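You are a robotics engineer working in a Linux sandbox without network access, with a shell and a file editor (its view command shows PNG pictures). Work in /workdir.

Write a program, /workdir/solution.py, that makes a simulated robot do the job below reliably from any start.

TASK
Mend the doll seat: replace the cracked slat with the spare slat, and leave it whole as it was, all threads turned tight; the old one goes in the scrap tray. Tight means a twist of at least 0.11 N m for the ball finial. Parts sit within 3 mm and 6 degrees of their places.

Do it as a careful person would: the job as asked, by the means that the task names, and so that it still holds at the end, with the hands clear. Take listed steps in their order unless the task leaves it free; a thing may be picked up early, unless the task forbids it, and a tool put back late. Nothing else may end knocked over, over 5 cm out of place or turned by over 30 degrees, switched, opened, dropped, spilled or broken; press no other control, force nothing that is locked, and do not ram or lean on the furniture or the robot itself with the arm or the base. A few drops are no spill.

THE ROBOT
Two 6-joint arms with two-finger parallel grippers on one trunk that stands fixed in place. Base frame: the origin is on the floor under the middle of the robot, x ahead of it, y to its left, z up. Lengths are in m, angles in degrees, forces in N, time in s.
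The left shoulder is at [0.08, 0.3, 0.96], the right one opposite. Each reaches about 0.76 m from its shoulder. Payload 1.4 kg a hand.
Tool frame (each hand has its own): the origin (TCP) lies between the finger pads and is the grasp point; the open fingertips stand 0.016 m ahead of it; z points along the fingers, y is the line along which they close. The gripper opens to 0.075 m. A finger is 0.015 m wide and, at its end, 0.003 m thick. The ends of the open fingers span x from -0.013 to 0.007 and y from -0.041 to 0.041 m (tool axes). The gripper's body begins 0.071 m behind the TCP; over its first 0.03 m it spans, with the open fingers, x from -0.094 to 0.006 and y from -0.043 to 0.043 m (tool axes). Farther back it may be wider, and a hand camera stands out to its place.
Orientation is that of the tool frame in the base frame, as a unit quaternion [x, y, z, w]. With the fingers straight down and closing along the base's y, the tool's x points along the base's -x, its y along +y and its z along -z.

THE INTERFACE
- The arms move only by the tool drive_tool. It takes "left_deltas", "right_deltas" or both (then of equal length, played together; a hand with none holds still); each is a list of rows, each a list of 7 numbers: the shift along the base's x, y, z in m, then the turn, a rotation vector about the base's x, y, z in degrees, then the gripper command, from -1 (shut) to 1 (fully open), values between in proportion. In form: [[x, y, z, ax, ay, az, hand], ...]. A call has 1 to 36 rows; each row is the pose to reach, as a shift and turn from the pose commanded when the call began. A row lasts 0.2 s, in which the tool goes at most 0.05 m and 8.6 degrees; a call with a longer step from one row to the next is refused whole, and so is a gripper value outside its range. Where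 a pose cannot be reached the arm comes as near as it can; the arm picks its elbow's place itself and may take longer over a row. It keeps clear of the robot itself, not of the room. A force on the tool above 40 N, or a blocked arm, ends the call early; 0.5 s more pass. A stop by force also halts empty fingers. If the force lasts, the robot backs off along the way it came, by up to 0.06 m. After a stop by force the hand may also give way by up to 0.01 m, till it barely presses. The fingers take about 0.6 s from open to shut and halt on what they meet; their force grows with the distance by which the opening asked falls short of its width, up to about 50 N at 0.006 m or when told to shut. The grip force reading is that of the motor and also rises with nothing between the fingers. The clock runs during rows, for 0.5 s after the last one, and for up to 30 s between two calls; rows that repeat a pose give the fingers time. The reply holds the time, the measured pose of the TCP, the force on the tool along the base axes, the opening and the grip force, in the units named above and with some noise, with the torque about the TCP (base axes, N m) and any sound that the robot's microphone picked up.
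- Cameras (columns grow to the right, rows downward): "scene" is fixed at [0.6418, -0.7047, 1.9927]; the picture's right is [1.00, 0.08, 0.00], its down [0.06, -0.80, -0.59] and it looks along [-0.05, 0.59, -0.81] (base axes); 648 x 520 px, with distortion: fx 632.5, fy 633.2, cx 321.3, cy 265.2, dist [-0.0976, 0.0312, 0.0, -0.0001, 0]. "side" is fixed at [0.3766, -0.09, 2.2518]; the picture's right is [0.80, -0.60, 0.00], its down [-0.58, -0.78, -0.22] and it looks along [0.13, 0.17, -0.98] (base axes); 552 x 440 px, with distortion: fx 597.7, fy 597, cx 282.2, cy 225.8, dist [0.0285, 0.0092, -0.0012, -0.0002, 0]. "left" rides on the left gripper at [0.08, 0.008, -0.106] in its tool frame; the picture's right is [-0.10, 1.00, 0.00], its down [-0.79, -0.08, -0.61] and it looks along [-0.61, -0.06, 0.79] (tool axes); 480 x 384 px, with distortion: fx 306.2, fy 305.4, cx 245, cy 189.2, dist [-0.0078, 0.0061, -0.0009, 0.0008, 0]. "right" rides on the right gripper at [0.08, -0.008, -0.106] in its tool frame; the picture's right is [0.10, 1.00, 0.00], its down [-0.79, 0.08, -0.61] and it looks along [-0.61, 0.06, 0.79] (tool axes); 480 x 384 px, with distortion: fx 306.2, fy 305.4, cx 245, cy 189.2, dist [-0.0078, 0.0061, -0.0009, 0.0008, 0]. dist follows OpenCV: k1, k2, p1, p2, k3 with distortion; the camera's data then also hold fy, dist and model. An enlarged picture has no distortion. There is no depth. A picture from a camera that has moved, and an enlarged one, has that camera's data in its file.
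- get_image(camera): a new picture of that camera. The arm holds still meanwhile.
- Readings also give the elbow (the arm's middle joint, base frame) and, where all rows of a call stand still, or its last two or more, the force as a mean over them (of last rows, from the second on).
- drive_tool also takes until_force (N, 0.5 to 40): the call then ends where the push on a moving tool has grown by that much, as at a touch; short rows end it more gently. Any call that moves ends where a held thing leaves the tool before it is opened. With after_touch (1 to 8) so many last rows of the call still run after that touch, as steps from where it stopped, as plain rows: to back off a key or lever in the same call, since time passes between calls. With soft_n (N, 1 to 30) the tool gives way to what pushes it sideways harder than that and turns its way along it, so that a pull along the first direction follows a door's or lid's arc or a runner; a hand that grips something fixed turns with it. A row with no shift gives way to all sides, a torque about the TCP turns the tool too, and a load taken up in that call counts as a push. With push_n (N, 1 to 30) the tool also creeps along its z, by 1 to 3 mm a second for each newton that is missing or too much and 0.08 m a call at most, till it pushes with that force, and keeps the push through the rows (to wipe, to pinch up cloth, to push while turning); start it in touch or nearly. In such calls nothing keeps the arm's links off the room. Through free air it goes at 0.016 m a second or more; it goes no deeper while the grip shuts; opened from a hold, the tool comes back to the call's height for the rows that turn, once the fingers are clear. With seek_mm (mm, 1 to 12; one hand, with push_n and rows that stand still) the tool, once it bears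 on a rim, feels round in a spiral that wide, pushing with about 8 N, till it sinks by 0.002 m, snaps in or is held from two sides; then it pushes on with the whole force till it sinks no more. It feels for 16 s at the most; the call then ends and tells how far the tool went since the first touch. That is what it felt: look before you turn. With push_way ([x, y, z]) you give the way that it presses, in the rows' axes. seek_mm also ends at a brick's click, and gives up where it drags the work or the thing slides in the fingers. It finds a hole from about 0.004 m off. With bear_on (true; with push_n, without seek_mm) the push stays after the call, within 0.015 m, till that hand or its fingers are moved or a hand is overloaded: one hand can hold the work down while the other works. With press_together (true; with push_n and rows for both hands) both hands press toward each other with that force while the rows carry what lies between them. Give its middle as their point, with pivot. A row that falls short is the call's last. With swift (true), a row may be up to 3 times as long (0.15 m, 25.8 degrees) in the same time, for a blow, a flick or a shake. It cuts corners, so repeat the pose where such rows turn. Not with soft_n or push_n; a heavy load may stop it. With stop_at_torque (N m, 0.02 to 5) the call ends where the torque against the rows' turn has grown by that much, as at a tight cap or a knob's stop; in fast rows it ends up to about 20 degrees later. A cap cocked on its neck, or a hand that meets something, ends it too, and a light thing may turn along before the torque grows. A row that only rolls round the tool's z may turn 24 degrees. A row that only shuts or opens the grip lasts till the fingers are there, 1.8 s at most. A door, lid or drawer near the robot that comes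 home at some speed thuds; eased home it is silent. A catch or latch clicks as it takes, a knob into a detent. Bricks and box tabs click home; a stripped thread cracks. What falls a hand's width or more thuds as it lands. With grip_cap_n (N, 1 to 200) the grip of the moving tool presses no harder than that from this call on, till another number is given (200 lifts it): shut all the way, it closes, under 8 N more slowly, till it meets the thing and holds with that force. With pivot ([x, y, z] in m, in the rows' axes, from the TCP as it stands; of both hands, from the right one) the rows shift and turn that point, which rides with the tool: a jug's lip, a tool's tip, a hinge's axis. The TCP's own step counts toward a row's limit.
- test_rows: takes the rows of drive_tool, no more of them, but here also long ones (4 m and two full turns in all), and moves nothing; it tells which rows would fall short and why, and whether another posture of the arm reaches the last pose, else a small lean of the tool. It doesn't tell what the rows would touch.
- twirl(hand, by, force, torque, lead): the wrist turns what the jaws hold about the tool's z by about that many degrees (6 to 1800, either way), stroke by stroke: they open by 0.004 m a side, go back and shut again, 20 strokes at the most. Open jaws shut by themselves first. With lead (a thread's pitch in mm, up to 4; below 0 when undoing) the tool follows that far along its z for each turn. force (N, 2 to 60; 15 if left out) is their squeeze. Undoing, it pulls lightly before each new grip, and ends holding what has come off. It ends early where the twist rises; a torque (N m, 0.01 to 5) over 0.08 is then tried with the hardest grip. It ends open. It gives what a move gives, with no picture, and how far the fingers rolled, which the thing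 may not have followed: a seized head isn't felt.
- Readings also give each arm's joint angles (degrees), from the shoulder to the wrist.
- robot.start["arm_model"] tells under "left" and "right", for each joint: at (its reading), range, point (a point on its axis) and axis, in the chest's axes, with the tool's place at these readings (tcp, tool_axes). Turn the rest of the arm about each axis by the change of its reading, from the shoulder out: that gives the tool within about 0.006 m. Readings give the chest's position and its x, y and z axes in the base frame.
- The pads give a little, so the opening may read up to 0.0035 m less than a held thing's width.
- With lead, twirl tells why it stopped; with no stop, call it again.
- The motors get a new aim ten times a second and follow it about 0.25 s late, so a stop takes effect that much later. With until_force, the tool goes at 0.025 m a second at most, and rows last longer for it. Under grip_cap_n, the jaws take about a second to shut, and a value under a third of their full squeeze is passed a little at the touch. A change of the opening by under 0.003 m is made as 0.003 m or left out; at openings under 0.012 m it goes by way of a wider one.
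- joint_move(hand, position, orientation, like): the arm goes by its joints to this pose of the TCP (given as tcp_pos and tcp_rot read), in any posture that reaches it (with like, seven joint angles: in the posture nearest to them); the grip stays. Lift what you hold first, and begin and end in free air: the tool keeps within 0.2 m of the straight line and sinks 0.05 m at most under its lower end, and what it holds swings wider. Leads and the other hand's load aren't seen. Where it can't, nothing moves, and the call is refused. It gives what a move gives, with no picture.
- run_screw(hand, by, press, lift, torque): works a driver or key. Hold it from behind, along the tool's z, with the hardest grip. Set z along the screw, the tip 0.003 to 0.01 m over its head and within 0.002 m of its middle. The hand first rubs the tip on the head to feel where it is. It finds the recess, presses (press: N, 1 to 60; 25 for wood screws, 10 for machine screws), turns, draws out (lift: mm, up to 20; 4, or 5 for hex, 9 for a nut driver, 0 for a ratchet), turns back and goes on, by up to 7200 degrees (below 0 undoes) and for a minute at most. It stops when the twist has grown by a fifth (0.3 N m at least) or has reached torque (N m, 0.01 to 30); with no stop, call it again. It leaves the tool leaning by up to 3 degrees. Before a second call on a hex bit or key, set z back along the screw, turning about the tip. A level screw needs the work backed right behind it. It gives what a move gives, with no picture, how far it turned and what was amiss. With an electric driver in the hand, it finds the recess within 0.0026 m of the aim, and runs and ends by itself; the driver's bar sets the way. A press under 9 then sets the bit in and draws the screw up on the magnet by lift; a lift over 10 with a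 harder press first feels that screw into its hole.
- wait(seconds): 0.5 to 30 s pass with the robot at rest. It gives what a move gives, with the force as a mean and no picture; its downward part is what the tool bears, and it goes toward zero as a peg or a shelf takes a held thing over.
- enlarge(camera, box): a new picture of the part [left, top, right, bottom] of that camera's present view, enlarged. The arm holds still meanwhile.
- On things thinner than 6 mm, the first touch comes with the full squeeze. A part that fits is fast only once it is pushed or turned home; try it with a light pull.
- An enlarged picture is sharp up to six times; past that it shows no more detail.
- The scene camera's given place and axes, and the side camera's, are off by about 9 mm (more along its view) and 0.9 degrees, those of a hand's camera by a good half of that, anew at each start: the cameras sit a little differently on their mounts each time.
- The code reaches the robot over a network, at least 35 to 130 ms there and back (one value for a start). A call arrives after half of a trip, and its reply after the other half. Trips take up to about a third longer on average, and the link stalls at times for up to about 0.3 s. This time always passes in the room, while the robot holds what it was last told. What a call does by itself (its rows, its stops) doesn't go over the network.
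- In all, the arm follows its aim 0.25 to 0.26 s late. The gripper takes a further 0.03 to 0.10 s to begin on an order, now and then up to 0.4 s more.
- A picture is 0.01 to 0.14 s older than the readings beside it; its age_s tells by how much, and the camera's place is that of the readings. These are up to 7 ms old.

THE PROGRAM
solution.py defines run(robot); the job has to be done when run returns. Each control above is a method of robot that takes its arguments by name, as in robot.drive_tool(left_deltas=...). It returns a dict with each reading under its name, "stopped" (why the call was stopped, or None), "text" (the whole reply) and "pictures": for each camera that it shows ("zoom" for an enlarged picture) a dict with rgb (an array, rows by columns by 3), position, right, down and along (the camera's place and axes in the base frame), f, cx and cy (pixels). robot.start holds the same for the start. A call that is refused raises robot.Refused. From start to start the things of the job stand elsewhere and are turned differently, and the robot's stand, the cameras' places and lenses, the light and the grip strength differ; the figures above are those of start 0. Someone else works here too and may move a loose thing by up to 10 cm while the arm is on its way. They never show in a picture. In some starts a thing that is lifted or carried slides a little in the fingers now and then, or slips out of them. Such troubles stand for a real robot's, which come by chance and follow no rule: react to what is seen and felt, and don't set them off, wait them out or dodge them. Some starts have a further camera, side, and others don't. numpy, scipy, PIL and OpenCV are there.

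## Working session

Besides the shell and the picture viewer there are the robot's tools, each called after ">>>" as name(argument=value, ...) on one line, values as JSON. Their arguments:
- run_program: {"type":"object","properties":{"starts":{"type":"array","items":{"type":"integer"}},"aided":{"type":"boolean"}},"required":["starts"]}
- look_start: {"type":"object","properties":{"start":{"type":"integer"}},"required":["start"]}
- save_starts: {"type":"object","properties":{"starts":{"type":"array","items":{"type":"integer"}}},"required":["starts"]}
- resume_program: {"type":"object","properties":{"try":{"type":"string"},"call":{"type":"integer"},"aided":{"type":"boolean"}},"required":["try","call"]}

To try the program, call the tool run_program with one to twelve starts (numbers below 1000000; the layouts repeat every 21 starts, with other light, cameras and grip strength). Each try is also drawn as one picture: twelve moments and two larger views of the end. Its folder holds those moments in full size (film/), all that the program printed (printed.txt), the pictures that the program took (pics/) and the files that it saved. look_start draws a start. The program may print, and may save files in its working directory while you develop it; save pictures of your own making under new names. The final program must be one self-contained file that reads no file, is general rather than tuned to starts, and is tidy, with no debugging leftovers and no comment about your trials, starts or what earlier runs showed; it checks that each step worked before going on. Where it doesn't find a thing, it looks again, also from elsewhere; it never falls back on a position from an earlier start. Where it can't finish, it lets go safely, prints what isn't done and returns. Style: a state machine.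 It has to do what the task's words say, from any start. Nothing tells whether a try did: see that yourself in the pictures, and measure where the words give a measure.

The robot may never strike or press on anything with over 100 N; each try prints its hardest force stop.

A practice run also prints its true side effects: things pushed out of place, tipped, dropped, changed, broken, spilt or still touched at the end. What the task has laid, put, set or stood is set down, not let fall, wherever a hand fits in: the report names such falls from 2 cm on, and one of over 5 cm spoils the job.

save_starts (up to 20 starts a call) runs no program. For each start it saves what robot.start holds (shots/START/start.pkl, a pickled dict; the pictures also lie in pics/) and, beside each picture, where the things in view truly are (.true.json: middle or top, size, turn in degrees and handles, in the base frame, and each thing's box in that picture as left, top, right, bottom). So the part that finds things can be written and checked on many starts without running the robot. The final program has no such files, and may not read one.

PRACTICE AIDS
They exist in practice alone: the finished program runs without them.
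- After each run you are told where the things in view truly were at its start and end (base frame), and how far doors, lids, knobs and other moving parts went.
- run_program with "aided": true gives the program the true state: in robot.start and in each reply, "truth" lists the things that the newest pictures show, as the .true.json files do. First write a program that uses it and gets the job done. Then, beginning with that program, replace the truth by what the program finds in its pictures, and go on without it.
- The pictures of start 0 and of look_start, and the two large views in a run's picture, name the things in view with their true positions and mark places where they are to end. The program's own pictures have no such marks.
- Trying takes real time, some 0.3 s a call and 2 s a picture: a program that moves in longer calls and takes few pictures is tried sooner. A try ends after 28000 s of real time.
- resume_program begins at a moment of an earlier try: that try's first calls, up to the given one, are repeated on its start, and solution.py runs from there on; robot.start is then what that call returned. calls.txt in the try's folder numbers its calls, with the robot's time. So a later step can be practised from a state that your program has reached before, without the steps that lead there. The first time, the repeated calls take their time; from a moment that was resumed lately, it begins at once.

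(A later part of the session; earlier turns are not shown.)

```bash
cd /workdir/dev; cat p6_work.py
```

```text
# ---------------------------------------------------------------- working with one hand

TIGHT, THREAD_RATE = 0.21, 0.013    # the twist aimed for, in N m, and its rise for each degree
HARD, PRESS = 50, 20                # the grip, and the push that keeps the seat from turning along, in N
EASY = 10                           # degrees left to the joints' limits that count as ample
MARGIN = 0.018                      # how much wider than a part the fingers open


def azimuth(arm, position):
    out = position - arm.chain.points[0]
    return np.arctan2(out[1], out[0]) / DEG


class Stroke:
    """A turn of the hand about the upright through the ball between its fingers, as far as the arm can go."""

    def __init__(self, arm, ball, angle, pull):
        grasp = arm.tool
        centre = carry(grasp, carry(inverse(grasp), ball) * [1, 0, 1])
        self.arm, self.sense, self.done = arm, np.sign(angle), 0.0
        self.angles, self.path = [0.0], [arm.joints()]
        for part in np.linspace(0, 1, int(abs(angle) / 2.5) + 2)[1:]:
            axis = shift(*centre + part * (pull + [0, 0, PITCH * angle / 360])) @ turn(z=part * angle)
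            angles = arm.angles_for(axis @ shift(*-centre) @ grasp, self.path[-1])
            if arm.chain.room(angles) < 0.5:
                break
            self.angles.append(part * abs(angle))
            self.path.append(angles)
        if self.angles[-1] < abs(angle) / 4:
            raise Trouble(f"the {arm.side} arm has no room to turn")

    @property
    def finished(self):
        return abs(self.done) >= self.angles[-1]

    def advance(self, angle, press, ease=False):
        """Turn on by so many degrees at the most while pressing down; gives the twist felt."""
        begin = abs(self.done)
        end = min(begin + abs(angle), self.angles[-1])
        marks = np.linspace(begin, end, int((end - begin) / 7.4) + 2)
        path = np.transpose([np.interp(marks, self.angles, joint) for joint in np.transpose(self.path)])
        self.arm.bear(path, press, ease)
        self.done = self.sense * end
        return self.arm.reading("moment")[2]


class Worker:
    """What one hand can do with the parts, checked by its camera."""

    def __init__(self, arm, scene, rest):
        self.arm, self.scene, self.rest_view = arm, scene, rest
        self.focus = None

    @property
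    def load(self):
        """The part in this hand, if any."""
        return next(iter(self.scene.held(self.arm)), None)

    def has_slipped(self):
        return self.load is not None and self.arm.opening < 0.35 * self.load.width(self.load.grip)

    def look(self, *details, blur=8.0, loose=None):
        if self.has_slipped():
            raise Trouble(f"the {self.load.name} has slipped out of the fingers")
        return self.scene.look(self.arm, self.focus, details, blur, loose)

    def tool_for(self, body, goal):
        """The tool pose that takes this body, which goes with the hand, to the goal."""
        return goal @ inverse(body.world) @ self.arm.body.world

    # ---- getting about

    def leaned(self, tool, floor=0.0):
        """This pose, leaned outward till the arm reaches it and lifted till the fingers and their load clear a floor."""
        arm, load = self.arm, self.load
        out = turn(z=azimuth(arm, tool[:3, 3]))
        inward = np.sign(wrap(heading(out) - heading(tool) - 180))
        hanging = [np.array([[0, 0, 0.02], [-0.095, 0, -0.055], [0.106, 0, -0.097]])]
        hanging = np.concatenate(hanging + [carry(load.local, solid.points) for solid in (load.shape if load else ())])
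        for yaw, lean in product((0, 10, 25), range(0, 60, 3)):
            frame = out @ turn(y=-lean) @ inverse(out) @ turn(z=inward * yaw) @ pose(matrix=tool[:3, :3])
            frame[:3, 3] = *tool[:2, 3], max(tool[2, 3], floor - carry(frame, hanging)[:, 2].min())
            if arm.room(frame) > 3:
                return frame
        raise Trouble(f"the {arm.side} arm cannot reach {tool[:3, 3].round(3)}")

    def aloft(self, tool):
        """A pose over this one, clear of the trunk, from which the hand and its load pass over the seat."""
        out = (tool[:3, 3] - self.arm.chain.points[0]) * [1, 1, 0]
        return self.leaned(shift(*out * max(0.0, 0.23 / np.linalg.norm(out) - 1)) @ tool, SEAT_TOP + 0.025)

    def fly(self, goal):
        """Go up, and across by the joints to a pose over the goal."""
        arm = self.arm
        path = arm.plan([self.aloft(arm.tool)], 0.12)
        over = arm.angles_for(self.aloft(goal))
        count = int(np.abs(over - path[-1]).max() / (6 * DEG)) + 1
        arm.go(path + list(np.linspace(path[-1], over, count + 1)[1:]))
        arm.anchor()

    def travel(self, goal, focus):
        """Come down to a pose that follows what the camera sees of the focus."""
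        self.focus = focus
        self.fly(goal())
        self.look(blur=16.0)
        self.arm.move(self.leaned(goal()), speed=0.12)
        self.look(blur=12.0)

    def take_up(self, bearing, distance, height, yaw):
        """Go to a pose given round the shoulder."""
        self.fly(shift(*self.arm.chain.points[0][:2], height) @ turn(z=bearing) @ shift(distance) @ fingers_down(yaw))

    def rest(self):
        self.take_up(*self.rest_view)

    def tour(self, views):
        """A picture from each of these poses."""
        shots = []
        for view in views:
            self.take_up(*view)
            shots.append(self.arm.shoot())
        return shots

    def align(self, body, goal, tolerance, reach=0.0, details=(), rise=1.5 * MM):
        """Bring the hand, or the part in it, to a pose that follows what the camera sees."""
        arm = self.arm
        for _ in range(14):
            miss = gap(body.world, goal())
            off, lean = np.linalg.norm(miss[:2]) + reach * abs(miss[5]), np.linalg.norm(miss[3:5]) / DEG
            note("align", mmdeg(miss))  # dev
            if off < tolerance and abs(miss[2]) < rise and lean < 2.0:
                return
            if off > 5 * MM or abs(miss[2]) > max(rise, 4 * MM) or lean > 2.0:
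                arm.move(self.tool_for(body, goal()), speed=0.04)
            elif tilt(arm.tool) < 130:
                arm.nudge(arm.plan([self.tool_for(body, goal())], 1.0)[-1] - arm.joints())
            else:
                arm.nudge(self.wrist_step(body, miss * [1, 1, 1, 0, 0, reach > 0], abs(miss[2]) > 0.7 * rise))
            self.look(*details, blur=5.0)
        if np.linalg.norm(gap(body.world, goal())[:3]) > tolerance + rise + 3 * MM:
            raise Trouble(f"the {arm.side} hand does not get where it should")

    def swing(self, body, drop):
        """The shift to the side that sinking by this much will take back."""
        way = self.arm.jacobian(body.world[:3, 3])[:3, 1]
        return shift(*way[:2] / way[2] * drop)

    def wrist_step(self, body, miss, with_shoulder=False):
        """The change of the wrist's joints that makes good a small miss in place and heading; the shoulder mends height."""
        rows, joints = ([0, 1, 2, 5], [1, 3, 4, 5]) if with_shoulder else ([0, 1, 5], [3, 4, 5])
        change = np.zeros(6)
        change[joints] = np.linalg.solve(self.arm.jacobian(body.world[:3, 3])[np.ix_(rows, joints)], miss[rows])
        return change / max(1.0, np.abs(change).max() / (5 * DEG))

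    # ---- choosing grips and places

    def reach(self, grip, frames):
        """Degrees left to the joints' limits where the hand holds something in these poses by this grip."""
        return min(self.arm.room(raised(frame @ grip, rise)) for frame in frames for rise in (0, 0.012))

    def suits(self, part, grip, frames):
        """Whether the hand reaches the part in these poses by this grip without touching anything else."""
        return self.reach(grip, frames) > 3 and all(
            self.scene.clearance(frame @ grip, part.width(grip) + MARGIN, ignore=[part]) > 2 * MM for frame in frames)

    def lifts(self, part, grip, frame):
        """Whether this grip takes the part off the table at this pose."""
        if not self.suits(part, grip, [frame, raised(frame, 0.03)]):
            return False
        try:
            return self.arm.permits([self.leaned(raised(frame @ grip, rise)) for rise in (0.2, 0.1, 0.05, 0)])
        except Trouble:
            return False

    def seat_grips(self, part, home):
        """The grips that take the part between this place in the seat and the seat's top, the easy ones first."""
        frames = part.course(self.scene.seat.world @ home)
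        grips = [grip for grip in part.kind.grips if self.suits(part, grip, frames)]
        return sorted(grips, key=lambda grip: -min(EASY, self.reach(grip, frames)))

    def table_grips(self, part, frame):
        """Grips for the part in this pose on the table: those that serve for what comes next, and makeshifts."""
        if part.kind is not FINIALS:
            if upright(frame):
                return [grip for home in part.homes for grip in self.seat_grips(part, home)], END_GRIPS
            return part.kind.edges[:6], part.kind.edges[6:]
        if upright(frame):
            out = azimuth(self.arm, frame[:3, 3]) - heading(frame)
            return [[ball_grip(out + yaw, pitch) for yaw in (0, 30, -30, 60, -60, 90, -90)]
                    for pitch in (self.sweep(part)[0], 0)]
        return [[ball_grip(yaw, sense * pitch, 0.005) for pitch in pitches for yaw, sense in ((0, 1), (180, -1))]
                for pitches in ((34, 40, 45), (60, 77, 95, 110))]

    def home_for(self, part):
        """The place in the seat, one or the other way round, to which the hand can take the part that it holds."""
        seat, homes = self.scene.seat.world, part.homes
        if part.kind is FINIALS:
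            pitch, _, yaw = self.sweep(part)
            if abs(np.arcsin(-part.grip[2, 0]) / DEG - pitch) > 15:
                return None
            homes = [part.home @ turn(z=yaw - back + 180 - heading(seat) - heading(part.grip)) for back in (0, 10, 25)]
        return next((home for home in homes if self.suits(part, part.grip, part.course(seat @ home))), None)

    def places(self, part):
        """Poses in which the part in the hand could be set aside, the better ones first."""
        stand = self.scene.stand.world
        if part.kind is FINIALS:
            spots = [(x, y, STAND_TOP) for x in (0.093, -0.093) for y in (0.09, 0.025, -0.09)]
            spots += [(x, y, 0) for y in (0.29, 0.245, 0.2) for x in (0.1, 0.03, -0.04, 0.16)]
            spots = [shift(*spot) @ turn(z=azimuth(self.arm, spot)) for spot in carry(stand, spots)]
            facing = turn(z=180 - heading(part.grip))
            standing = [spot @ turn(z=yaw) @ facing for spot in spots for yaw in (0, 30, -30, 60, -60)]
            rolled = turn(z=90 - np.arctan2(part.grip[1, 1], part.grip[0, 1]) / DEG)
            lying = [spot @ turn(z=yaw) @ part.kind.lying @ turn(z=sense) @ rolled
                     for spot in spots[6:] for yaw in (180, 120, -120, 90, -90) for sense in (0, 180)]
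            return standing + lying if tilt(part.grip) > 130 else lying
        lanes = [(x, y, 0) for y in (0.245, 0.2, 0.16) for x in (0.04, 0, 0.08)]
        if by_edges(part.grip):
            lanes += [(x, y, 0) for y in (0.3, 0.22, 0.1) for x in (0.04, 0.2)]
            return [stand @ shift(*lane) @ turn(z=yaw) @ part.kind.lying @ turn(z=sense)
                    for lane in lanes for yaw in (0, 180, 30, 210) for sense in (0, 180)]
        lanes += [(x, y, STAND_TOP) for y in (0.127, -0.127) for x in (0, -0.02, 0.02)] + [(0.04, 0.29, 0)]
        return [stand @ shift(*lane) @ turn(z=sense) for lane in lanes for sense in (0, 180)]

    def free_places(self, part):
        """The places, roomy ones first, where the hand sets down its part and takes it again by a grip that serves."""
        scene = self.scene
        others = [thing for thing in scene.things if thing.status == PARKED and thing is not scene.stand]

        def cramped(place):
            hand = hand_bodies(place @ part.grip, part.width(part.grip) + MARGIN) + [Body(place @ part.grip, FOREARM)]
            return -int(clearance(hand + [Body(place, part.shape)], [scene.seat], 0.03) / 0.0149)

        for place in sorted(self.places(part), key=cramped):
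            if (clearance([Body(place, part.shape)], others) > 0.012 and self.lifts(part, part.grip, place)
                    and any(self.lifts(part, grip, place) for grip in self.table_grips(part, place)[0])):
                yield place

    def work_place(self):
        """Where the seat should stand for the work: where it is, unless the arm hardly gets over it there."""
        scene, seat = self.scene, self.scene.seat.world
        middle = shift(*carry(seat, SEAT_MIDDLE))
        inward = turn(z=azimuth(self.arm, seat[:3, 3]))[:3, 0]

        def ease(place):
            if clearance([Body(place, FRAME)], [scene.stand, scene.tray]) < 0.015 and place is not seat:
                return -90.0
            return min(EASY, *(max(self.reach(grip, part.course(place @ part.home)) for grip in part.kind.grips[:4])
                               for part in (scene.rail, scene.slats[0])))

        steps = [(0.02, 0), (0.02, 10), (0.03, 18), (0.06, 18), (0.1, 18)]
        return max([seat] + [shift(*-way * inward) @ middle @ turn(z=yaw) @ inverse(middle) @ seat
                             for way, angle in steps for yaw in (angle, -angle)], key=ease)

    # ---- taking and setting down

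    def close_on(self, part, grip, force):
        """Grip the part where it is."""
        arm = self.arm
        arm.set_opening(part.width(grip) + MARGIN)
        self.travel(lambda: raised(part.world @ grip, 0.03), part.parent or part)
        self.align(arm.body, lambda: self.leaned(raised(part.world @ grip, 0.025)), 3 * MM, rise=8 * MM)
        arm.move(part.world @ grip, speed=0.05)
        self.look()
        self.align(arm.body, lambda: part.world @ grip, 1.0 * MM, 0.03)
        if by_edges(grip):
            arm.touch_down()
        self.clasp(part, grip, force)
        self.look()

    def clasp(self, part, grip, force):
        if abs(self.arm.close(force) - part.width(grip) + 1.5 * MM) > 3.5 * MM:
            raise Missing(part, "between the fingers")

    def take(self, part, grip):
        self.close_on(part, grip, part.kind.squeeze)
        self.hold(part)

    def hold(self, part):
        part.hang(HELD, self.arm.body, GRIPPED)

    def measure(self, part):
        """Look closely at how the part lies in the fingers."""
        self.hold(part)
        self.look(*self.details(part), loose=None if part.kind is FINIALS else part)
        self.hold(part)

    @staticmethod
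    def details(part):
        if part.kind is FINIALS:
            return [(part, (0, 0, 0.004), 4)]
        return [(part, (end * part.kind.reach, 0, 0.008), 3) for end in (-1, 1)]

    def draw_out(self, part):
        """Lift the part in the hand straight off the seat."""
        scene, arm = self.scene, self.arm
        height = scene.on_seat(part)[2, 3]
< truncated lines 300-343 >
        arm.move(self.leaned(raised(arm.tool, 0.03)), speed=0.06)
        self.look()

    def lower_and_open(self, part):
        """Put the part down beside the stand, or in the tray, by touch alone."""
        arm, scene = self.arm, self.scene
        spot = carry(scene.stand.world, [0, 0.2, 0]) if arm.side == "left" else scene.tray.world[:3, 3]
        above = pose(spot, (turn(z=azimuth(arm, spot) + 180 - heading(arm.tool)) @ arm.tool)[:3, :3])
        self.fly(above)
        arm.move(self.leaned(above, TABLE + 0.045), speed=0.05)
        arm.touch_down(12)
        arm.set_opening(arm.opening + MARGIN)
        scene.lose(part)

    def lay_in_tray(self, slat):
        """Set the slat in the hand down in the tray, whichever way up it is held."""
        arm, scene, tray = self.arm, self.scene, self.scene.tray
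        rests = np.eye(4), UPSIDE_DOWN, slat.kind.lying, slat.kind.lying @ turn(z=180)
        rest = max(rests, key=lambda frame: tilt(frame @ slat.grip))

        def tool(place, height):
            return self.leaned(self.tool_for(slat, tray.world @ place), TABLE + height)

        def room(place):
            try:
                space = scene.clearance(tool(place, 0.016), slat.width(slat.grip) + MARGIN, [(slat, slat.grip)])
            except Trouble:
                return -1.0
            return space - 0.1 * np.linalg.norm(place[:2, 3])

        out = turn(z=azimuth(arm, tray.world[:3, 3]) - heading(tray.world))
        spots = product((0, 0.02), (-0.015, 0, 0.015), (-105, -90, -75, -30, 0, 30, 75, 90, 105, 150, 180, 210))
        place = max((out @ shift(-back, side) @ turn(z=yaw) @ rest for back, side, yaw in spots), key=room)
        note("tray place", mmdeg(gap(rest, place)), room(place))  # dev
        self.travel(lambda: tool(place, 0.05), tray)
        self.measure(slat)
        arm.move(tool(place, 0.012), speed=0.04)
        arm.touch_down()
        self.look()
        tr(arm.link, "crack")  # dev
        x, y, z = carry(inverse(tray.world) @ slat.world, [0, 0, 0.017])
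        if abs(x) > 0.06 or abs(y) > 0.05 or z > 0.04:
            raise Trouble(f"the {slat.name} is not down in the tray")
        arm.set_opening(arm.opening + MARGIN + 4 * MM)
        slat.hang(SCRAPPED, None, None)
        arm.move(arm.tool @ shift(z=-0.015), self.leaned(raised(arm.tool @ shift(z=-0.03), 0.05)), speed=0.05)

    def take_over(self, part, grip):
        """Grip the part that the other hand holds out."""
        arm, self.focus = self.arm, part
        arm.set_opening(part.width(grip) + 2 * MARGIN)
        self.fly(part.world @ grip @ shift(z=-0.08))
        self.look(blur=24.0)
        for distance in (0.04, 0.0):
            arm.move(part.world @ grip @ shift(z=-distance), speed=0.05)
            self.look()
        self.align(arm.body, lambda: part.world @ grip, 3 * MM, rise=2.5 * MM)
        self.clasp(part, grip, part.kind.squeeze)
        self.look()
        self.hold(part)

    def withdraw(self):
        """Open the empty hand a little more, back it off whatever it is near and take it to its rest."""
        arm = self.arm
        arm.set_opening(arm.opening + MARGIN * (1.0 if tilt(arm.tool) > 130 else 1.8))
        arm.move(self.leaned(arm.tool @ shift(z=-0.06)), speed=0.06)
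        self.rest()

    def slide_seat(self, place):
        """Take the seat by its top rail and slide it to this place."""
        arm, scene, rail = self.arm, self.scene, self.scene.rail
        frames = [rail.world, place @ rail.home]
        grips = [grip for grip in SEAT_GRIPS if self.suits(rail, grip, frames[:1])]
        if not grips:
            raise Trouble("the seat is out of reach")
        self.close_on(rail, max(grips, key=lambda grip: min(EASY, self.reach(grip, frames))), HARD)
        riding = inverse(arm.tool) @ scene.seat.world
        arm.move(raised(place @ inverse(riding), 1 * MM), speed=0.02)
        arm.relax()
        now = arm.tool @ riding
        scene.seat.place(on_table(*now[:2, 3], heading(now)), sigma=scene.seat.sigma)
        self.let_go(rail, scene.put_home)
        tr(arm.link, "frame")  # dev

    # ---- looking the seat over

    def face_seat(self, choice):
        """Look at the seat's back from one of the sides that the arm reaches; gives the fit with an enlargement."""
        arm, seat = self.arm, self.scene.seat
        middle = shift(*carry(seat.world, [0, 0, 0.118]))
        tools = [middle @ fingers_down(heading(seat.world) + side + askew, 25) @ shift(0.017, 0, -0.15)
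                 for askew in (0, -20, 20, -35, 35) for side in (-90, 90)]
        tools = [tool for tool in tools if arm.room(tool) > 8] or tools
        self.focus = seat
        self.fly(tools[choice % len(tools)])
        self.look(blur=16.0)
        return self.look((seat, (0, 0, 0.118), 2.5))

    # ---- putting parts into the seat

    def enter(self, part, home):
        """Start the part in the hand into its grooves or on to its studs."""
        arm, scene, kind = self.arm, self.scene, part.kind
        away = turn(z=heading(part.grip) + 180) if kind is FINIALS else turn(z=180 * (part.grip[0, 0] > 0))
        clear = STUD_TOP - kind.entry + 0.007

        def over(height, cocked=np.eye(4)):
            frame = raised(home, kind.entry + height - home[2, 3])
            return scene.seat.world @ frame @ away @ cocked @ inverse(away)

        def ends():
            """How high over the entry the part's two ends are."""
            return carry(inverse(over(0)) @ part.world, [(-kind.reach, 0, 0), (kind.reach, 0, 0)])[:, 2]

        def poised(x, y):
            return self.swing(part, ends().min()) @ over(0.003, shift(x * MM, y * MM) @ kind.lead)

        self.travel(lambda: self.tool_for(part, over(clear + 0.007)), scene.seat)
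        self.measure(part)
        for offset in kind.offsets:
            self.align(part, lambda: over(clear), 1.5 * MM, kind.reach, rise=3 * MM)
            arm.move(self.tool_for(part, over(0.004, kind.lead)), speed=0.02)
            self.measure(part)
            self.align(part, partial(poised, *offset), 0.3 * MM, kind.reach, self.details(part))
            push = np.zeros(6)
            if kind is SLATS:
                arm.sink(ends().min() + 4.5 * MM)
                self.measure(part)
                note("half", mmdeg(gap(over(0), part.world)), ends() * 1e3); tr(arm.link, part.name[-4:], "frame")  # dev
                push = self.wrist_step(part, np.r_[(part.world @ away)[:3, 0] * 5 * MM, 0, 0, 0])
            arm.sink(ends().max() + 7 * MM, push)
            self.measure(part)
            note("sunk", offset, mmdeg(gap(np.eye(4), inverse(over(0) @ away) @ part.world @ away)), ends() * 1e3); tr(arm.link, part.name[-4:], "frame")  # dev
            if ends().max() < -kind.depth:
                return
            arm.move(raised(arm.tool, 0.008), speed=0.02)
            arm.move(self.tool_for(part, over(clear)), speed=0.02)
            self.measure(part)
        raise Trouble(f"the {part.name} does not go in")

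    def slide_home(self, part, home):
        """Lower the entered part to its place and let go of it."""
        arm, scene = self.arm, self.scene
        height = scene.on_seat(part)[2, 3] - home[2, 3]
        while height > 7 * MM:
            step = min(0.03, height - 2 * MM)
            arm.move(self.tool_for(part, scene.seat.world @ raised(home, height - step)), speed=0.03)
            self.look(blur=10.0)
            note("home", mmdeg(gap(home, scene.on_seat(part)))); tr(arm.link, part.name[-4:], "frame")  # dev
            height, before = scene.on_seat(part)[2, 3] - home[2, 3], height
            if before - height < step / 4:
                raise Trouble(f"the {part.name} sticks on its way down")
        arm.touch_down()
        self.look()
        note("home", mmdeg(gap(home, scene.on_seat(part)))); tr(arm.link, part.name[-4:], "frame")  # dev
        if scene.on_seat(part)[2, 3] - home[2, 3] > 8 * MM:
            raise Trouble(f"the {part.name} sticks short of its place")
        self.let_go(part, scene.put_home)

    # ---- threads

    def sweep(self, finial):
        """The pitch of the hand that gives the longest stroke round this finial, with the stroke's two headings."""
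        arm, seat, best = self.arm, self.scene.seat.world, None
        frames = [shift(*raised(seat @ finial.home, rise)[:3, 3]) for rise in (0, 0.018)]
        middle = azimuth(arm, frames[0][:3, 3])
        for pitch in (0, 10, 20, 30, 36):
            half = 0
            while half < 85 and all(arm.at_ease(frame @ ball_grip(middle + side * (half + 5), pitch))
                                    for frame in frames for side in (-1, 0, 1)):
                half += 5
            if best is None or half > best[0] + 5:
                best = half, pitch
            if half >= 80:
                break
        return best[1], middle - best[0], middle + best[0]

    def surround(self, finial, sense):
        """Bring the open fingers about the ball, ready for a stroke in this sense; gives the stroke's angle."""
        arm, scene = self.arm, self.scene
        pitch, *ends = self.sweep(finial)
        if ends[1] - ends[0] < 30:
            raise Trouble(f"the {finial.name} is out of reach")
        yaw = ends[0] if sense > 0 else ends[1]

        def round_ball(angle):
            return shift(*finial.world[:3, 3]) @ ball_grip(angle, pitch)

        if np.linalg.norm(arm.tool[:3, 3] - carry(finial.world, BALL)) > 0.02:
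            arm.set_opening(0.04)
            self.travel(lambda: raised(round_ball(yaw), 0.03), scene.seat)
        else:
            arm.set_opening(0.037)
            out = azimuth(arm, finial.world[:3, 3])
            now = out + wrap(heading(arm.tool) + 180 - out)
            arm.move(*map(round_ball, np.linspace(now, yaw, int(abs(now - yaw) / 7.4) + 2)[1:]))
            self.look()
        self.align(arm.body, lambda: round_ball(yaw), 2.0 * MM, rise=3.0 * MM)
        note("height", round(finial.local[2, 3] * 1e3, 2), round(finial.undone * 1e3, 2), pitch, round(ends[1] - ends[0])); tr(arm.link, "finial", "frame")  # dev
        return sense * (ends[1] - ends[0])

    def stroke(self, finial, angle, force):
        """Grip the finial for a turn, which also draws the seat back if it has wandered."""
        self.clasp(finial, np.eye(4), force)
        pull = (carry(self.scene.work_place, finial.home[:3, 3]) - finial.world[:3, 3]) * [1, 1, 0]
        length = np.clip(np.linalg.norm(pull) - 1 * MM, 0, (6 if 1 * MM < finial.undone < THREAD - 1.5 * MM else 3) * MM)
        length *= finial.undone > 0.3 * MM
        return Stroke(self.arm, carry(finial.world, BALL), angle, pull * length / (np.linalg.norm(pull) + 1e-9))

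    def turned(self, finial, angle):
        """Book a turn of the finial along its thread."""
        finial.undone += PITCH * angle / 360
        lowest = finial.home[2, 3]
        self.scene.put_home(finial, np.clip(finial.local[2, 3] + PITCH * angle / 360, lowest, lowest + THREAD))

    def unscrew(self, finial):
        """Turn the finial off its stud; ends with it in the hand."""
        for _ in range(100):
            angle = self.surround(finial, 1)
            stroke = self.stroke(finial, angle, HARD if finial.tight else finial.kind.squeeze)
            if finial.tight:
                stroke.advance(0.5, PRESS)
                stroke.advance(20, PRESS)
                finial.tight = False
            stroke.advance(angle, 2, ease=True)
            self.turned(finial, stroke.done)
            if finial.undone > THREAD - 0.5 * MM and self.comes_off(finial):
                return
            if finial.undone > 1.7 * THREAD:
                break
        finial.undone = THREAD / 2
        raise Trouble(f"the {finial.name} does not come off")

    def comes_off(self, finial):
        """Whether the gripped finial is off its thread; if it may be, a small lift shows whether the seat stays behind."""
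        arm, scene, lowest = self.arm, self.scene, finial.home[2, 3]
        self.look()
        before, begin = finial.local[2, 3], arm.tool
        for _ in range(2):
            self.measure(finial)
        seen = scene.on_seat(finial)[2, 3] - lowest
        note("seen", round(finial.undone * 1e3, 2), mmdeg(gap(finial.home, scene.on_seat(finial)))[:3]); tr(arm.link, "finial", "frame")  # dev
        if finial.undone > THREAD + 0.2 * MM or seen > THREAD + 2.2 * MM:
            arm.move(raised(arm.tool, 0.008), speed=0.02)
            height = scene.apart(finial, self.look(*self.details(finial), blur=12.0))[2, 3] - lowest
            note("lift", round(height * 1e3, 1)); tr(arm.link, "finial", "frame")  # dev
            if height > min(seen + 3 * MM, THREAD + 5 * MM):
                return True
            arm.move(begin, speed=0.02)
        scene.put_home(finial, before)
        return False

    def start_thread(self, finial):
        """Give the entered finial its first turn before the fingers leave it."""
        self.scene.put_home(finial, finial.home[2, 3] + THREAD)
        finial.undone = THREAD
        _, *ends = self.sweep(finial)
        stroke = self.stroke(finial, ends[0] - ends[1], finial.kind.squeeze)
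        stroke.advance(ends[1] - ends[0], 4, ease=True)
        self.turned(finial, stroke.done)

    def screw(self, finial):
        """Turn the finial down its stud till it is tight, and leave it."""
        while finial.undone > 1.0 * MM:
            angle = max(self.surround(finial, -1), -360 * (finial.undone - 0.9 * MM) / PITCH)
            stroke = self.stroke(finial, angle, finial.kind.squeeze)
            stroke.advance(angle, 4, ease=True)
            self.turned(finial, stroke.done)
        angles, idle = self.idle_twist(finial)
        while not finial.tight:
            if finial.undone < -4 * MM:
                raise Trouble(f"the {finial.name} does not get tight")
            stroke, felt = self.stroke(finial, self.surround(finial, -1), HARD), [0.0]
            while not stroke.finished and not finial.tight:
                twist = stroke.advance(np.clip((TIGHT - felt[-1]) / THREAD_RATE * 0.7, 2.5, 12), PRESS)
                felt.append(twist - np.interp(-stroke.done, angles, idle))
                finial.tight = min(felt[-2:]) > 0.85 * TIGHT and felt[-1] > TIGHT
            note("felt", round(stroke.done), np.array(felt[1:]))  # dev
            self.arm.relax()
            self.turned(finial, stroke.done)
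        self.let_go(finial, self.scene.put_home)
        tr(self.arm.link, "finial", "frame")  # dev

    def idle_twist(self, finial):
        """What the wrist's own friction reads along a stroke with open fingers, by angle."""
        angle = self.surround(finial, -1)
        stroke, readings = Stroke(self.arm, carry(finial.world, BALL), angle, np.zeros(3)), []
        while not stroke.finished:
            twist = stroke.advance(12, 0)
            readings.append((-stroke.done, twist))
        note("idle", np.array(readings)[:, 1])  # dev
        return np.transpose(readings)
```

```bash
cd /workdir/dev; sed -n 296,346p p6_work.py; cat p7_job.py
```

```text
    def draw_out(self, part):
        """Lift the part in the hand straight off the seat."""
        scene, arm = self.scene, self.arm
        height = scene.on_seat(part)[2, 3]
        home = max(part.homes, key=lambda frame: frame[:3, 0] @ scene.on_seat(part)[:3, 0])
        if part.kind is FINIALS:
            home = part.home @ turn(z=heading(scene.on_seat(part)))
        while height < STUD_TOP + 3 * MM:
            step = min(0.04, STUD_TOP + 10 * MM - height)
            arm.move(self.tool_for(part, scene.seat.world @ raised(home, height + step - home[2, 3])), speed=0.03)
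            rise = scene.apart(part, self.look(blur=12.0))[2, 3] - height
            note("out", round(rise * 1e3, 1), mmdeg(gap(home, scene.on_seat(part)))); tr(arm.link, part.name[-4:], "frame")  # dev
            if rise < step / 4:
                raise Trouble(f"the {part.name} does not come out")
            height += rise

    def lift(self):
        """Lift the part in the hand off the table."""
        self.arm.move(raised(self.arm.tool, 0.03), speed=0.04)
        self.look()

    def set_down(self, part, place):
        """Put the part in the hand at this place and let go of it."""
        arm, stand = self.arm, self.scene.stand
        local = inverse(stand.world) @ place

        def over(height):
            return stand.world @ raised(local, height)

        def poised():
            return self.swing(part, min(part.world[2, 3] - place[2, 3], 8 * MM)) @ over(0.006)

        self.travel(lambda: self.tool_for(part, over(0.025)), stand)
        self.measure(part)
        arm.move(self.tool_for(part, poised()), speed=0.03)
        self.look()
        self.align(part, poised, 2.5 * MM if local[2, 3] > 0.005 else 4 * MM, part.kind.reach, rise=12 * MM)
        arm.touch_down()
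        self.look()
        note("down", mmdeg(gap(stand.world @ local, part.world))); tr(arm.link, part.name[-4:])  # dev
        self.let_go(part, self.scene.put_aside)

    def let_go(self, part, settle):
        """Open, rise off the part and see that it stays."""
        arm = self.arm
        arm.set_opening(arm.opening + MARGIN + 1.5 * MM)
        settle(part)
        self.focus = part.parent or part
        arm.move(self.leaned(raised(arm.tool, 0.03)), speed=0.06)
        self.look()



# ---------------------------------------------------------------- the job

# Where the hands look from: bearing and distance from the shoulder, height, heading of the camera.
LEFT_VIEWS = [(40, 0.34, 0.98, 0), (45, 0.33, 1.02, -95), (20, 0.28, 1.03, -55), (-20, 0.27, 1.03, 0),
              (-15, 0.30, 1.02, 95), (20, 0.36, 1.02, 110)]
MORE_LEFT_VIEWS = [(55, 0.40, 1.03, 40), (30, 0.50, 1.05, -70), (5, 0.42, 1.05, 10), (-20, 0.50, 1.05, 80),
                   (-35, 0.38, 1.03, -20), (-30, 0.33, 1.0, -130)]
RIGHT_VIEWS = [(30, 0.42, 1.0, 10), (20, 0.36, 1.0, 0), (35, 0.42, 1.0, 30), (15, 0.38, 1.0, 50)]
MORE_RIGHT_VIEWS = [(5, 0.42, 1.05, -10), (40, 0.48, 1.05, 70), (45, 0.48, 1.05, -20)]
LEFT_REST, RIGHT_REST = (40, 0.34, 1.0, 0), (0, 0.3, 1.0, 0)
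MOST_FAILURES, MOST_VISITS = 4, 12


def pick(options, choice):
    """One of the first few options, another for each new attempt; None if there are none."""
    options = list(islice(options, choice + 1))
    return options[choice % len(options)] if options else None


class Job:
    """The state machine: what is known of the parts decides which state comes next."""

    def __init__(self, robot):
        self.link = Link(robot)
        self.scene = Scene([Arm(self.link, side) for side in ("left", "right")])
        self.left, self.right = (Worker(arm, self.scene, rest) for arm, rest in zip(self.scene.arms, (LEFT_REST, RIGHT_REST)))
        self.cracked = self.seat_place = None
        self.upset = self.inspected = False
        self.failures, self.visits, self.attempt = Counter(), Counter(), 0

    def run(self):
        while (step := self.next_step()) and self.failures[step] < MOST_FAILURES and self.visits[step] < MOST_VISITS:
            if stop_here(self, step): return  # dev
            self.perform(step)
        if step:
            self.give_up()
        left_over = self.left_over()
        print("Not done: " + "; ".join(left_over) if left_over else "Done: the seat is mended.")

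    def perform(self, step):
        """Go through one state; trouble in it leads to recover, and then to another attempt."""
        state, *arguments = step
        self.attempt = self.failures[step]
        self.visits[step] += 1
        try:
            state(*arguments)
            del self.failures[step]
        except (Trouble, np.linalg.LinAlgError) as trouble:
            print(f"{state.__name__}: {trouble}")
            log("TROUBLE", NOW[0], state.__name__, repr(trouble)[:150], [f.name for f in traceback.extract_tb(trouble.__traceback__)][1:])  # dev
            self.failures[step] += 1
            self.upset = True
            if isinstance(trouble, Missing) and trouble.thing.status != HELD:
                self.scene.lose(trouble.thing)

    def next_step(self):
        """The state that is due, with the part that it is about; None once all is done."""
        scene = self.scene
        if self.upset:
            return self.recover,
        if scene.lost:
            return self.search, scene.lost[0]
        if self.cracked is None:
            return self.find_crack,
        for worker in (self.left, self.right):
            if worker.load:
                return self.state_for_load(worker), worker.load
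        if scene.work_place is None:
            return self.draw_near,
        if self.cracked.status != SCRAPPED:
            for part in [*self.in_the_way(), self.cracked]:
                if part.status == SEATED:
                    return self.remove, part
            return self.fetch, self.cracked
        for part in [scene.spare, *self.in_the_way()[::-1]]:
            if part.status == PARKED:
                return self.fetch, part
            if part.kind is FINIALS and not part.tight:
                return self.tighten, part
            if part.kind is not FINIALS and not part.at_home and scene.finials[-1].status != SEATED:
                return self.remove, part
        if self.displaced():
            return self.put_back,
        return None if self.inspected else (self.inspect,)

    def state_for_load(self, worker):
        """What is to be done with the part in this hand."""
        part = worker.load
        if worker is self.right:
            return self.scrap if part is self.cracked else self.hand_over
        if part.kind is not FINIALS and by_edges(part.grip):
            return self.hand_over if part.grip[2, 1] > 0 else self.park
        if part is self.cracked:
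            return self.hand_over
        return self.fit if self.cracked.status == SCRAPPED and worker.home_for(part) is not None else self.park

    def in_the_way(self):
        """The parts that must come off before the cracked slat, in that order."""
        scene = self.scene
        return [*scene.finials, scene.rail, *scene.slats[:scene.slats.index(self.cracked):-1]]

    def displaced(self):
        """Whether the seat stands well off the place where it was found."""
        miss = gap(self.scene.seat.world @ shift(*SEAT_MIDDLE), self.seat_place @ shift(*SEAT_MIDDLE))
        return np.linalg.norm(miss[:2]) > 0.028 or abs(miss[5]) > 16 * DEG

    def left_over(self):
        """What is not done, in words."""
        if self.cracked is None:
            return ["the cracked slat has not been found, so the seat is as it was"]
        parts = [part for part in self.scene.parts if part is not self.cracked]
        return (["the cracked slat is not in the scrap tray"] * (self.cracked.status != SCRAPPED)
                + [f"the {part.name} is not in its place" for part in parts if not part.at_home]
                + [f"the {part.name} is not tight" for part in parts if not part.tight]
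                + ["the seat is not back where it stood"] * bool(self.displaced()))

    # ---- states

    def search(self, _):
        """Look over the table with both hands for whatever has no known place; from more sides on a new attempt."""
        scene, first = self.scene, self.seat_place is None
        more = self.attempt > 0 or not first
        left = self.left.tour(LEFT_VIEWS + MORE_LEFT_VIEWS * more)
        self.left.rest()
        right = self.right.tour(RIGHT_VIEWS + MORE_RIGHT_VIEWS * (self.attempt > 0))
        self.right.rest()
        dumpshots(self, left + right)  # dev
        for shots in (left, right):
            if first and not shots[0].arm.calibrated:
                shots[0].arm.calibrate(shots)
        seat_was, seat_lost = scene.seat.world, not scene.seat.known
        for thing, shots in ((scene.stand, left), (scene.seat, left), (scene.tray, right)):
            if not thing.known and not scene.find(thing, shots if first and not more else left + right):
                raise Missing(thing)
        if scene.stand.world[:2, 1] @ (scene.stand.world[:2, 3] - self.left.arm.chain.points[0][:2]) < 0:
            scene.stand.place(scene.stand.local @ turn(z=180), sigma=scene.stand.sigma)
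        if first:
            for blur in (20.0, 10.0):
                scene.adjust(left + right, blur)
            scene.finials.sort(key=lambda part: np.linalg.norm(part.world[:3, 3] - self.left.arm.chain.points[0]))
            self.seat_place = scene.seat.world
        elif seat_lost and np.linalg.norm(gap(seat_was, scene.seat.world)[:3]) > 0.02:
            self.seat_place, scene.work_place = scene.seat.world, None
        for part in scene.lost:
            if not scene.find_part(part, left + right):
                raise Missing(part)

    def find_crack(self):
        """See which slat has a line across its face."""
        scene = self.scene
        view = self.left.face_seat(self.attempt).views[-1]
        scores = [blemish(view, slat) for slat in scene.slats]
        note("crack", np.array(scores))  # dev
        if max(scores) < (3 - 0.4 * self.attempt) * sorted(scores)[-2]:
            raise Trouble("no slat is plainly cracked")
        self.cracked = scene.slats[int(np.argmax(scores))]
        self.cracked.name, scene.spare.home = "cracked slat", self.cracked.home

    def draw_near(self):
        """Bring the seat within easy reach."""
        scene = self.scene
        place = self.left.work_place()
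        if scene.rail.at_home and not np.allclose(place, scene.seat.world):
            self.left.slide_seat(place)
        scene.work_place = scene.seat.world

    def remove(self, part):
        """Take a part off the seat."""
        if part.kind is FINIALS:
            self.left.unscrew(part)
        else:
            grip = pick(self.left.seat_grips(part, part.home), self.attempt)
            if grip is None:
                raise Trouble(f"the {part.name} is out of reach")
            self.left.take(part, grip)
        self.left.draw_out(part)

    def park(self, part):
        """Set the part in the left hand aside."""
        place = pick(self.left.free_places(part), 3 * self.attempt)
        if place is None:
            raise Trouble(f"there is no room for the {part.name}")
        note("place", mmdeg(gap(np.eye(4), inverse(self.scene.stand.world) @ place)))  # dev
        self.left.set_down(part, place)

    def fetch(self, part):
        """Pick a part up from the table, by a grip that serves for the next step if there is one."""
        left, right, frame = self.left, self.right, part.world
        good, makeshift = left.table_grips(part, frame)
        options = [*product([left], good), *product([left], makeshift)]
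        if part.kind is not FINIALS and not upright(frame):
            options = [*product([right], good + makeshift * (part is self.cracked)), *options]
        elif part is self.cracked:
            options = [*product([right], part.kind.grips), *options]
        option = pick((option for option in options if option[0].lifts(part, option[1], frame)), self.attempt)
        if option is None:
            raise Trouble(f"the {part.name} is out of reach")
        worker, grip = option
        note("fetch by", worker.arm.side, mmdeg(gap(fingers_down(), grip)))  # dev
        if worker is right:
            left.rest()
        worker.take(part, grip)
        worker.lift()

    def fit(self, part):
        """Put the part in the left hand into the seat."""
        home = self.left.home_for(part)
        self.left.enter(part, home)
        if part.kind is FINIALS:
            self.left.start_thread(part)
        else:
            self.left.slide_home(part, home)

    def tighten(self, finial):
        self.left.screw(finial)

    def hand_over(self, part):
        """Pass a slat or the rail, held flat between the shoulders, to the other hand."""
        giver, taker = (self.left, self.right) if self.left.load else (self.right, self.left)
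        giver.focus = part
        giver.fly(self.meeting(part, giver, taker)[0] @ part.grip)
        giver.measure(part)
        taker.take_over(part, self.meeting(part, giver, taker)[1])
        giver.withdraw()
        taker.measure(part)

    def meeting(self, part, giver, taker):
        """A pose of the part, over the table if that can be, and a grip on it for the hand that takes it."""
        grips = part.kind.under if taker is self.right else taker.table_grips(part, np.eye(4))[0] + part.kind.grips
        hand = hand_bodies(part.grip, part.width(part.grip) + 2 * MARGIN)
        grips = [grip for grip in grips if clearance(hand_bodies(grip, part.width(grip) + 2 * MARGIN), hand) > 6 * MM]
        between = (self.scene.seat.world[:2, 3] + self.scene.tray.world[:2, 3]) / 2
        spots = [share * between + (1 - share) * np.array([0.4, 0]) for share in (0.7, 0.35, 0)]
        rolls = (-90,) if not by_edges(part.grip) else (-125, -110) if giver is self.left else (-55, -70)
        frames = [shift(*spot, 1.1) @ turn(z=yaw) @ turn(x=roll) @ turn(z=sense)
                  for spot in spots for roll in rolls for yaw in (0, 15, -15) for sense in (0, 180)]

        def ease(option):
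            frame, grip = option
            return min(EASY, giver.arm.room(frame @ part.grip), taker.arm.room(frame @ grip),
                       taker.arm.room(frame @ grip @ shift(z=-0.08)))

        options = [(frame, grip) for grip in grips for frame in frames]
        best = next((option for option in options if ease(option) >= EASY), None) or max(options, key=ease, default=None)
        if best is None or ease(best) < 3:
            raise Trouble(f"the hands find no way to pass the {part.name}")
        return best

    def scrap(self, slat):
        """Set the cracked slat down in the tray."""
        self.right.lay_in_tray(slat)
        self.right.rest()

    def put_back(self):
        """Slide the seat back to where it was found."""
        self.left.slide_seat(self.seat_place)

    def inspect(self):
        """See that every part is down in its place, and take the hands clear."""
        parts = self.scene.group(self.scene.seat)[1:]
        for part in parts:
            part.place(part.home, part.parent, spread(1, 1, 3, 1, 1, 1))
        self.left.face_seat(self.attempt)
        note("inspect", [(part.name, mmdeg(gap(part.home, part.local))[2]) for part in parts])  # dev
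        self.left.rest()
        self.inspected = True

    def recover(self):
        """After trouble: see what the hands still hold, and get them clear of the seat and of each other."""
        scene = self.scene
        for worker in (self.left, self.right):
            if worker.load:
                worker.arm.close(worker.load.kind.squeeze)
                if worker.has_slipped():
                    scene.lose(worker.load)
            if not worker.load:
                worker.withdraw()
        part = self.left.load
        if part and scene.engaged(part):
            self.left.focus = scene.seat
            if self.attempt < 2:
                self.left.measure(part)
                self.left.draw_out(part)
            else:
                self.left.let_go(part, partial(scene.put_home, height=scene.on_seat(part)[2, 3]))
        self.upset = False

    def give_up(self):
        """Set down whatever the hands hold and take them clear."""
        for worker, state in ((self.left, self.park), (self.right, self.scrap)):
            self.perform((self.recover,))
            for last_resort in (state, worker.lower_and_open):
                if worker.load:
                    self.perform((last_resort, worker.load))
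        self.perform((self.recover,))


def run(robot):
    Job(robot).run()
```

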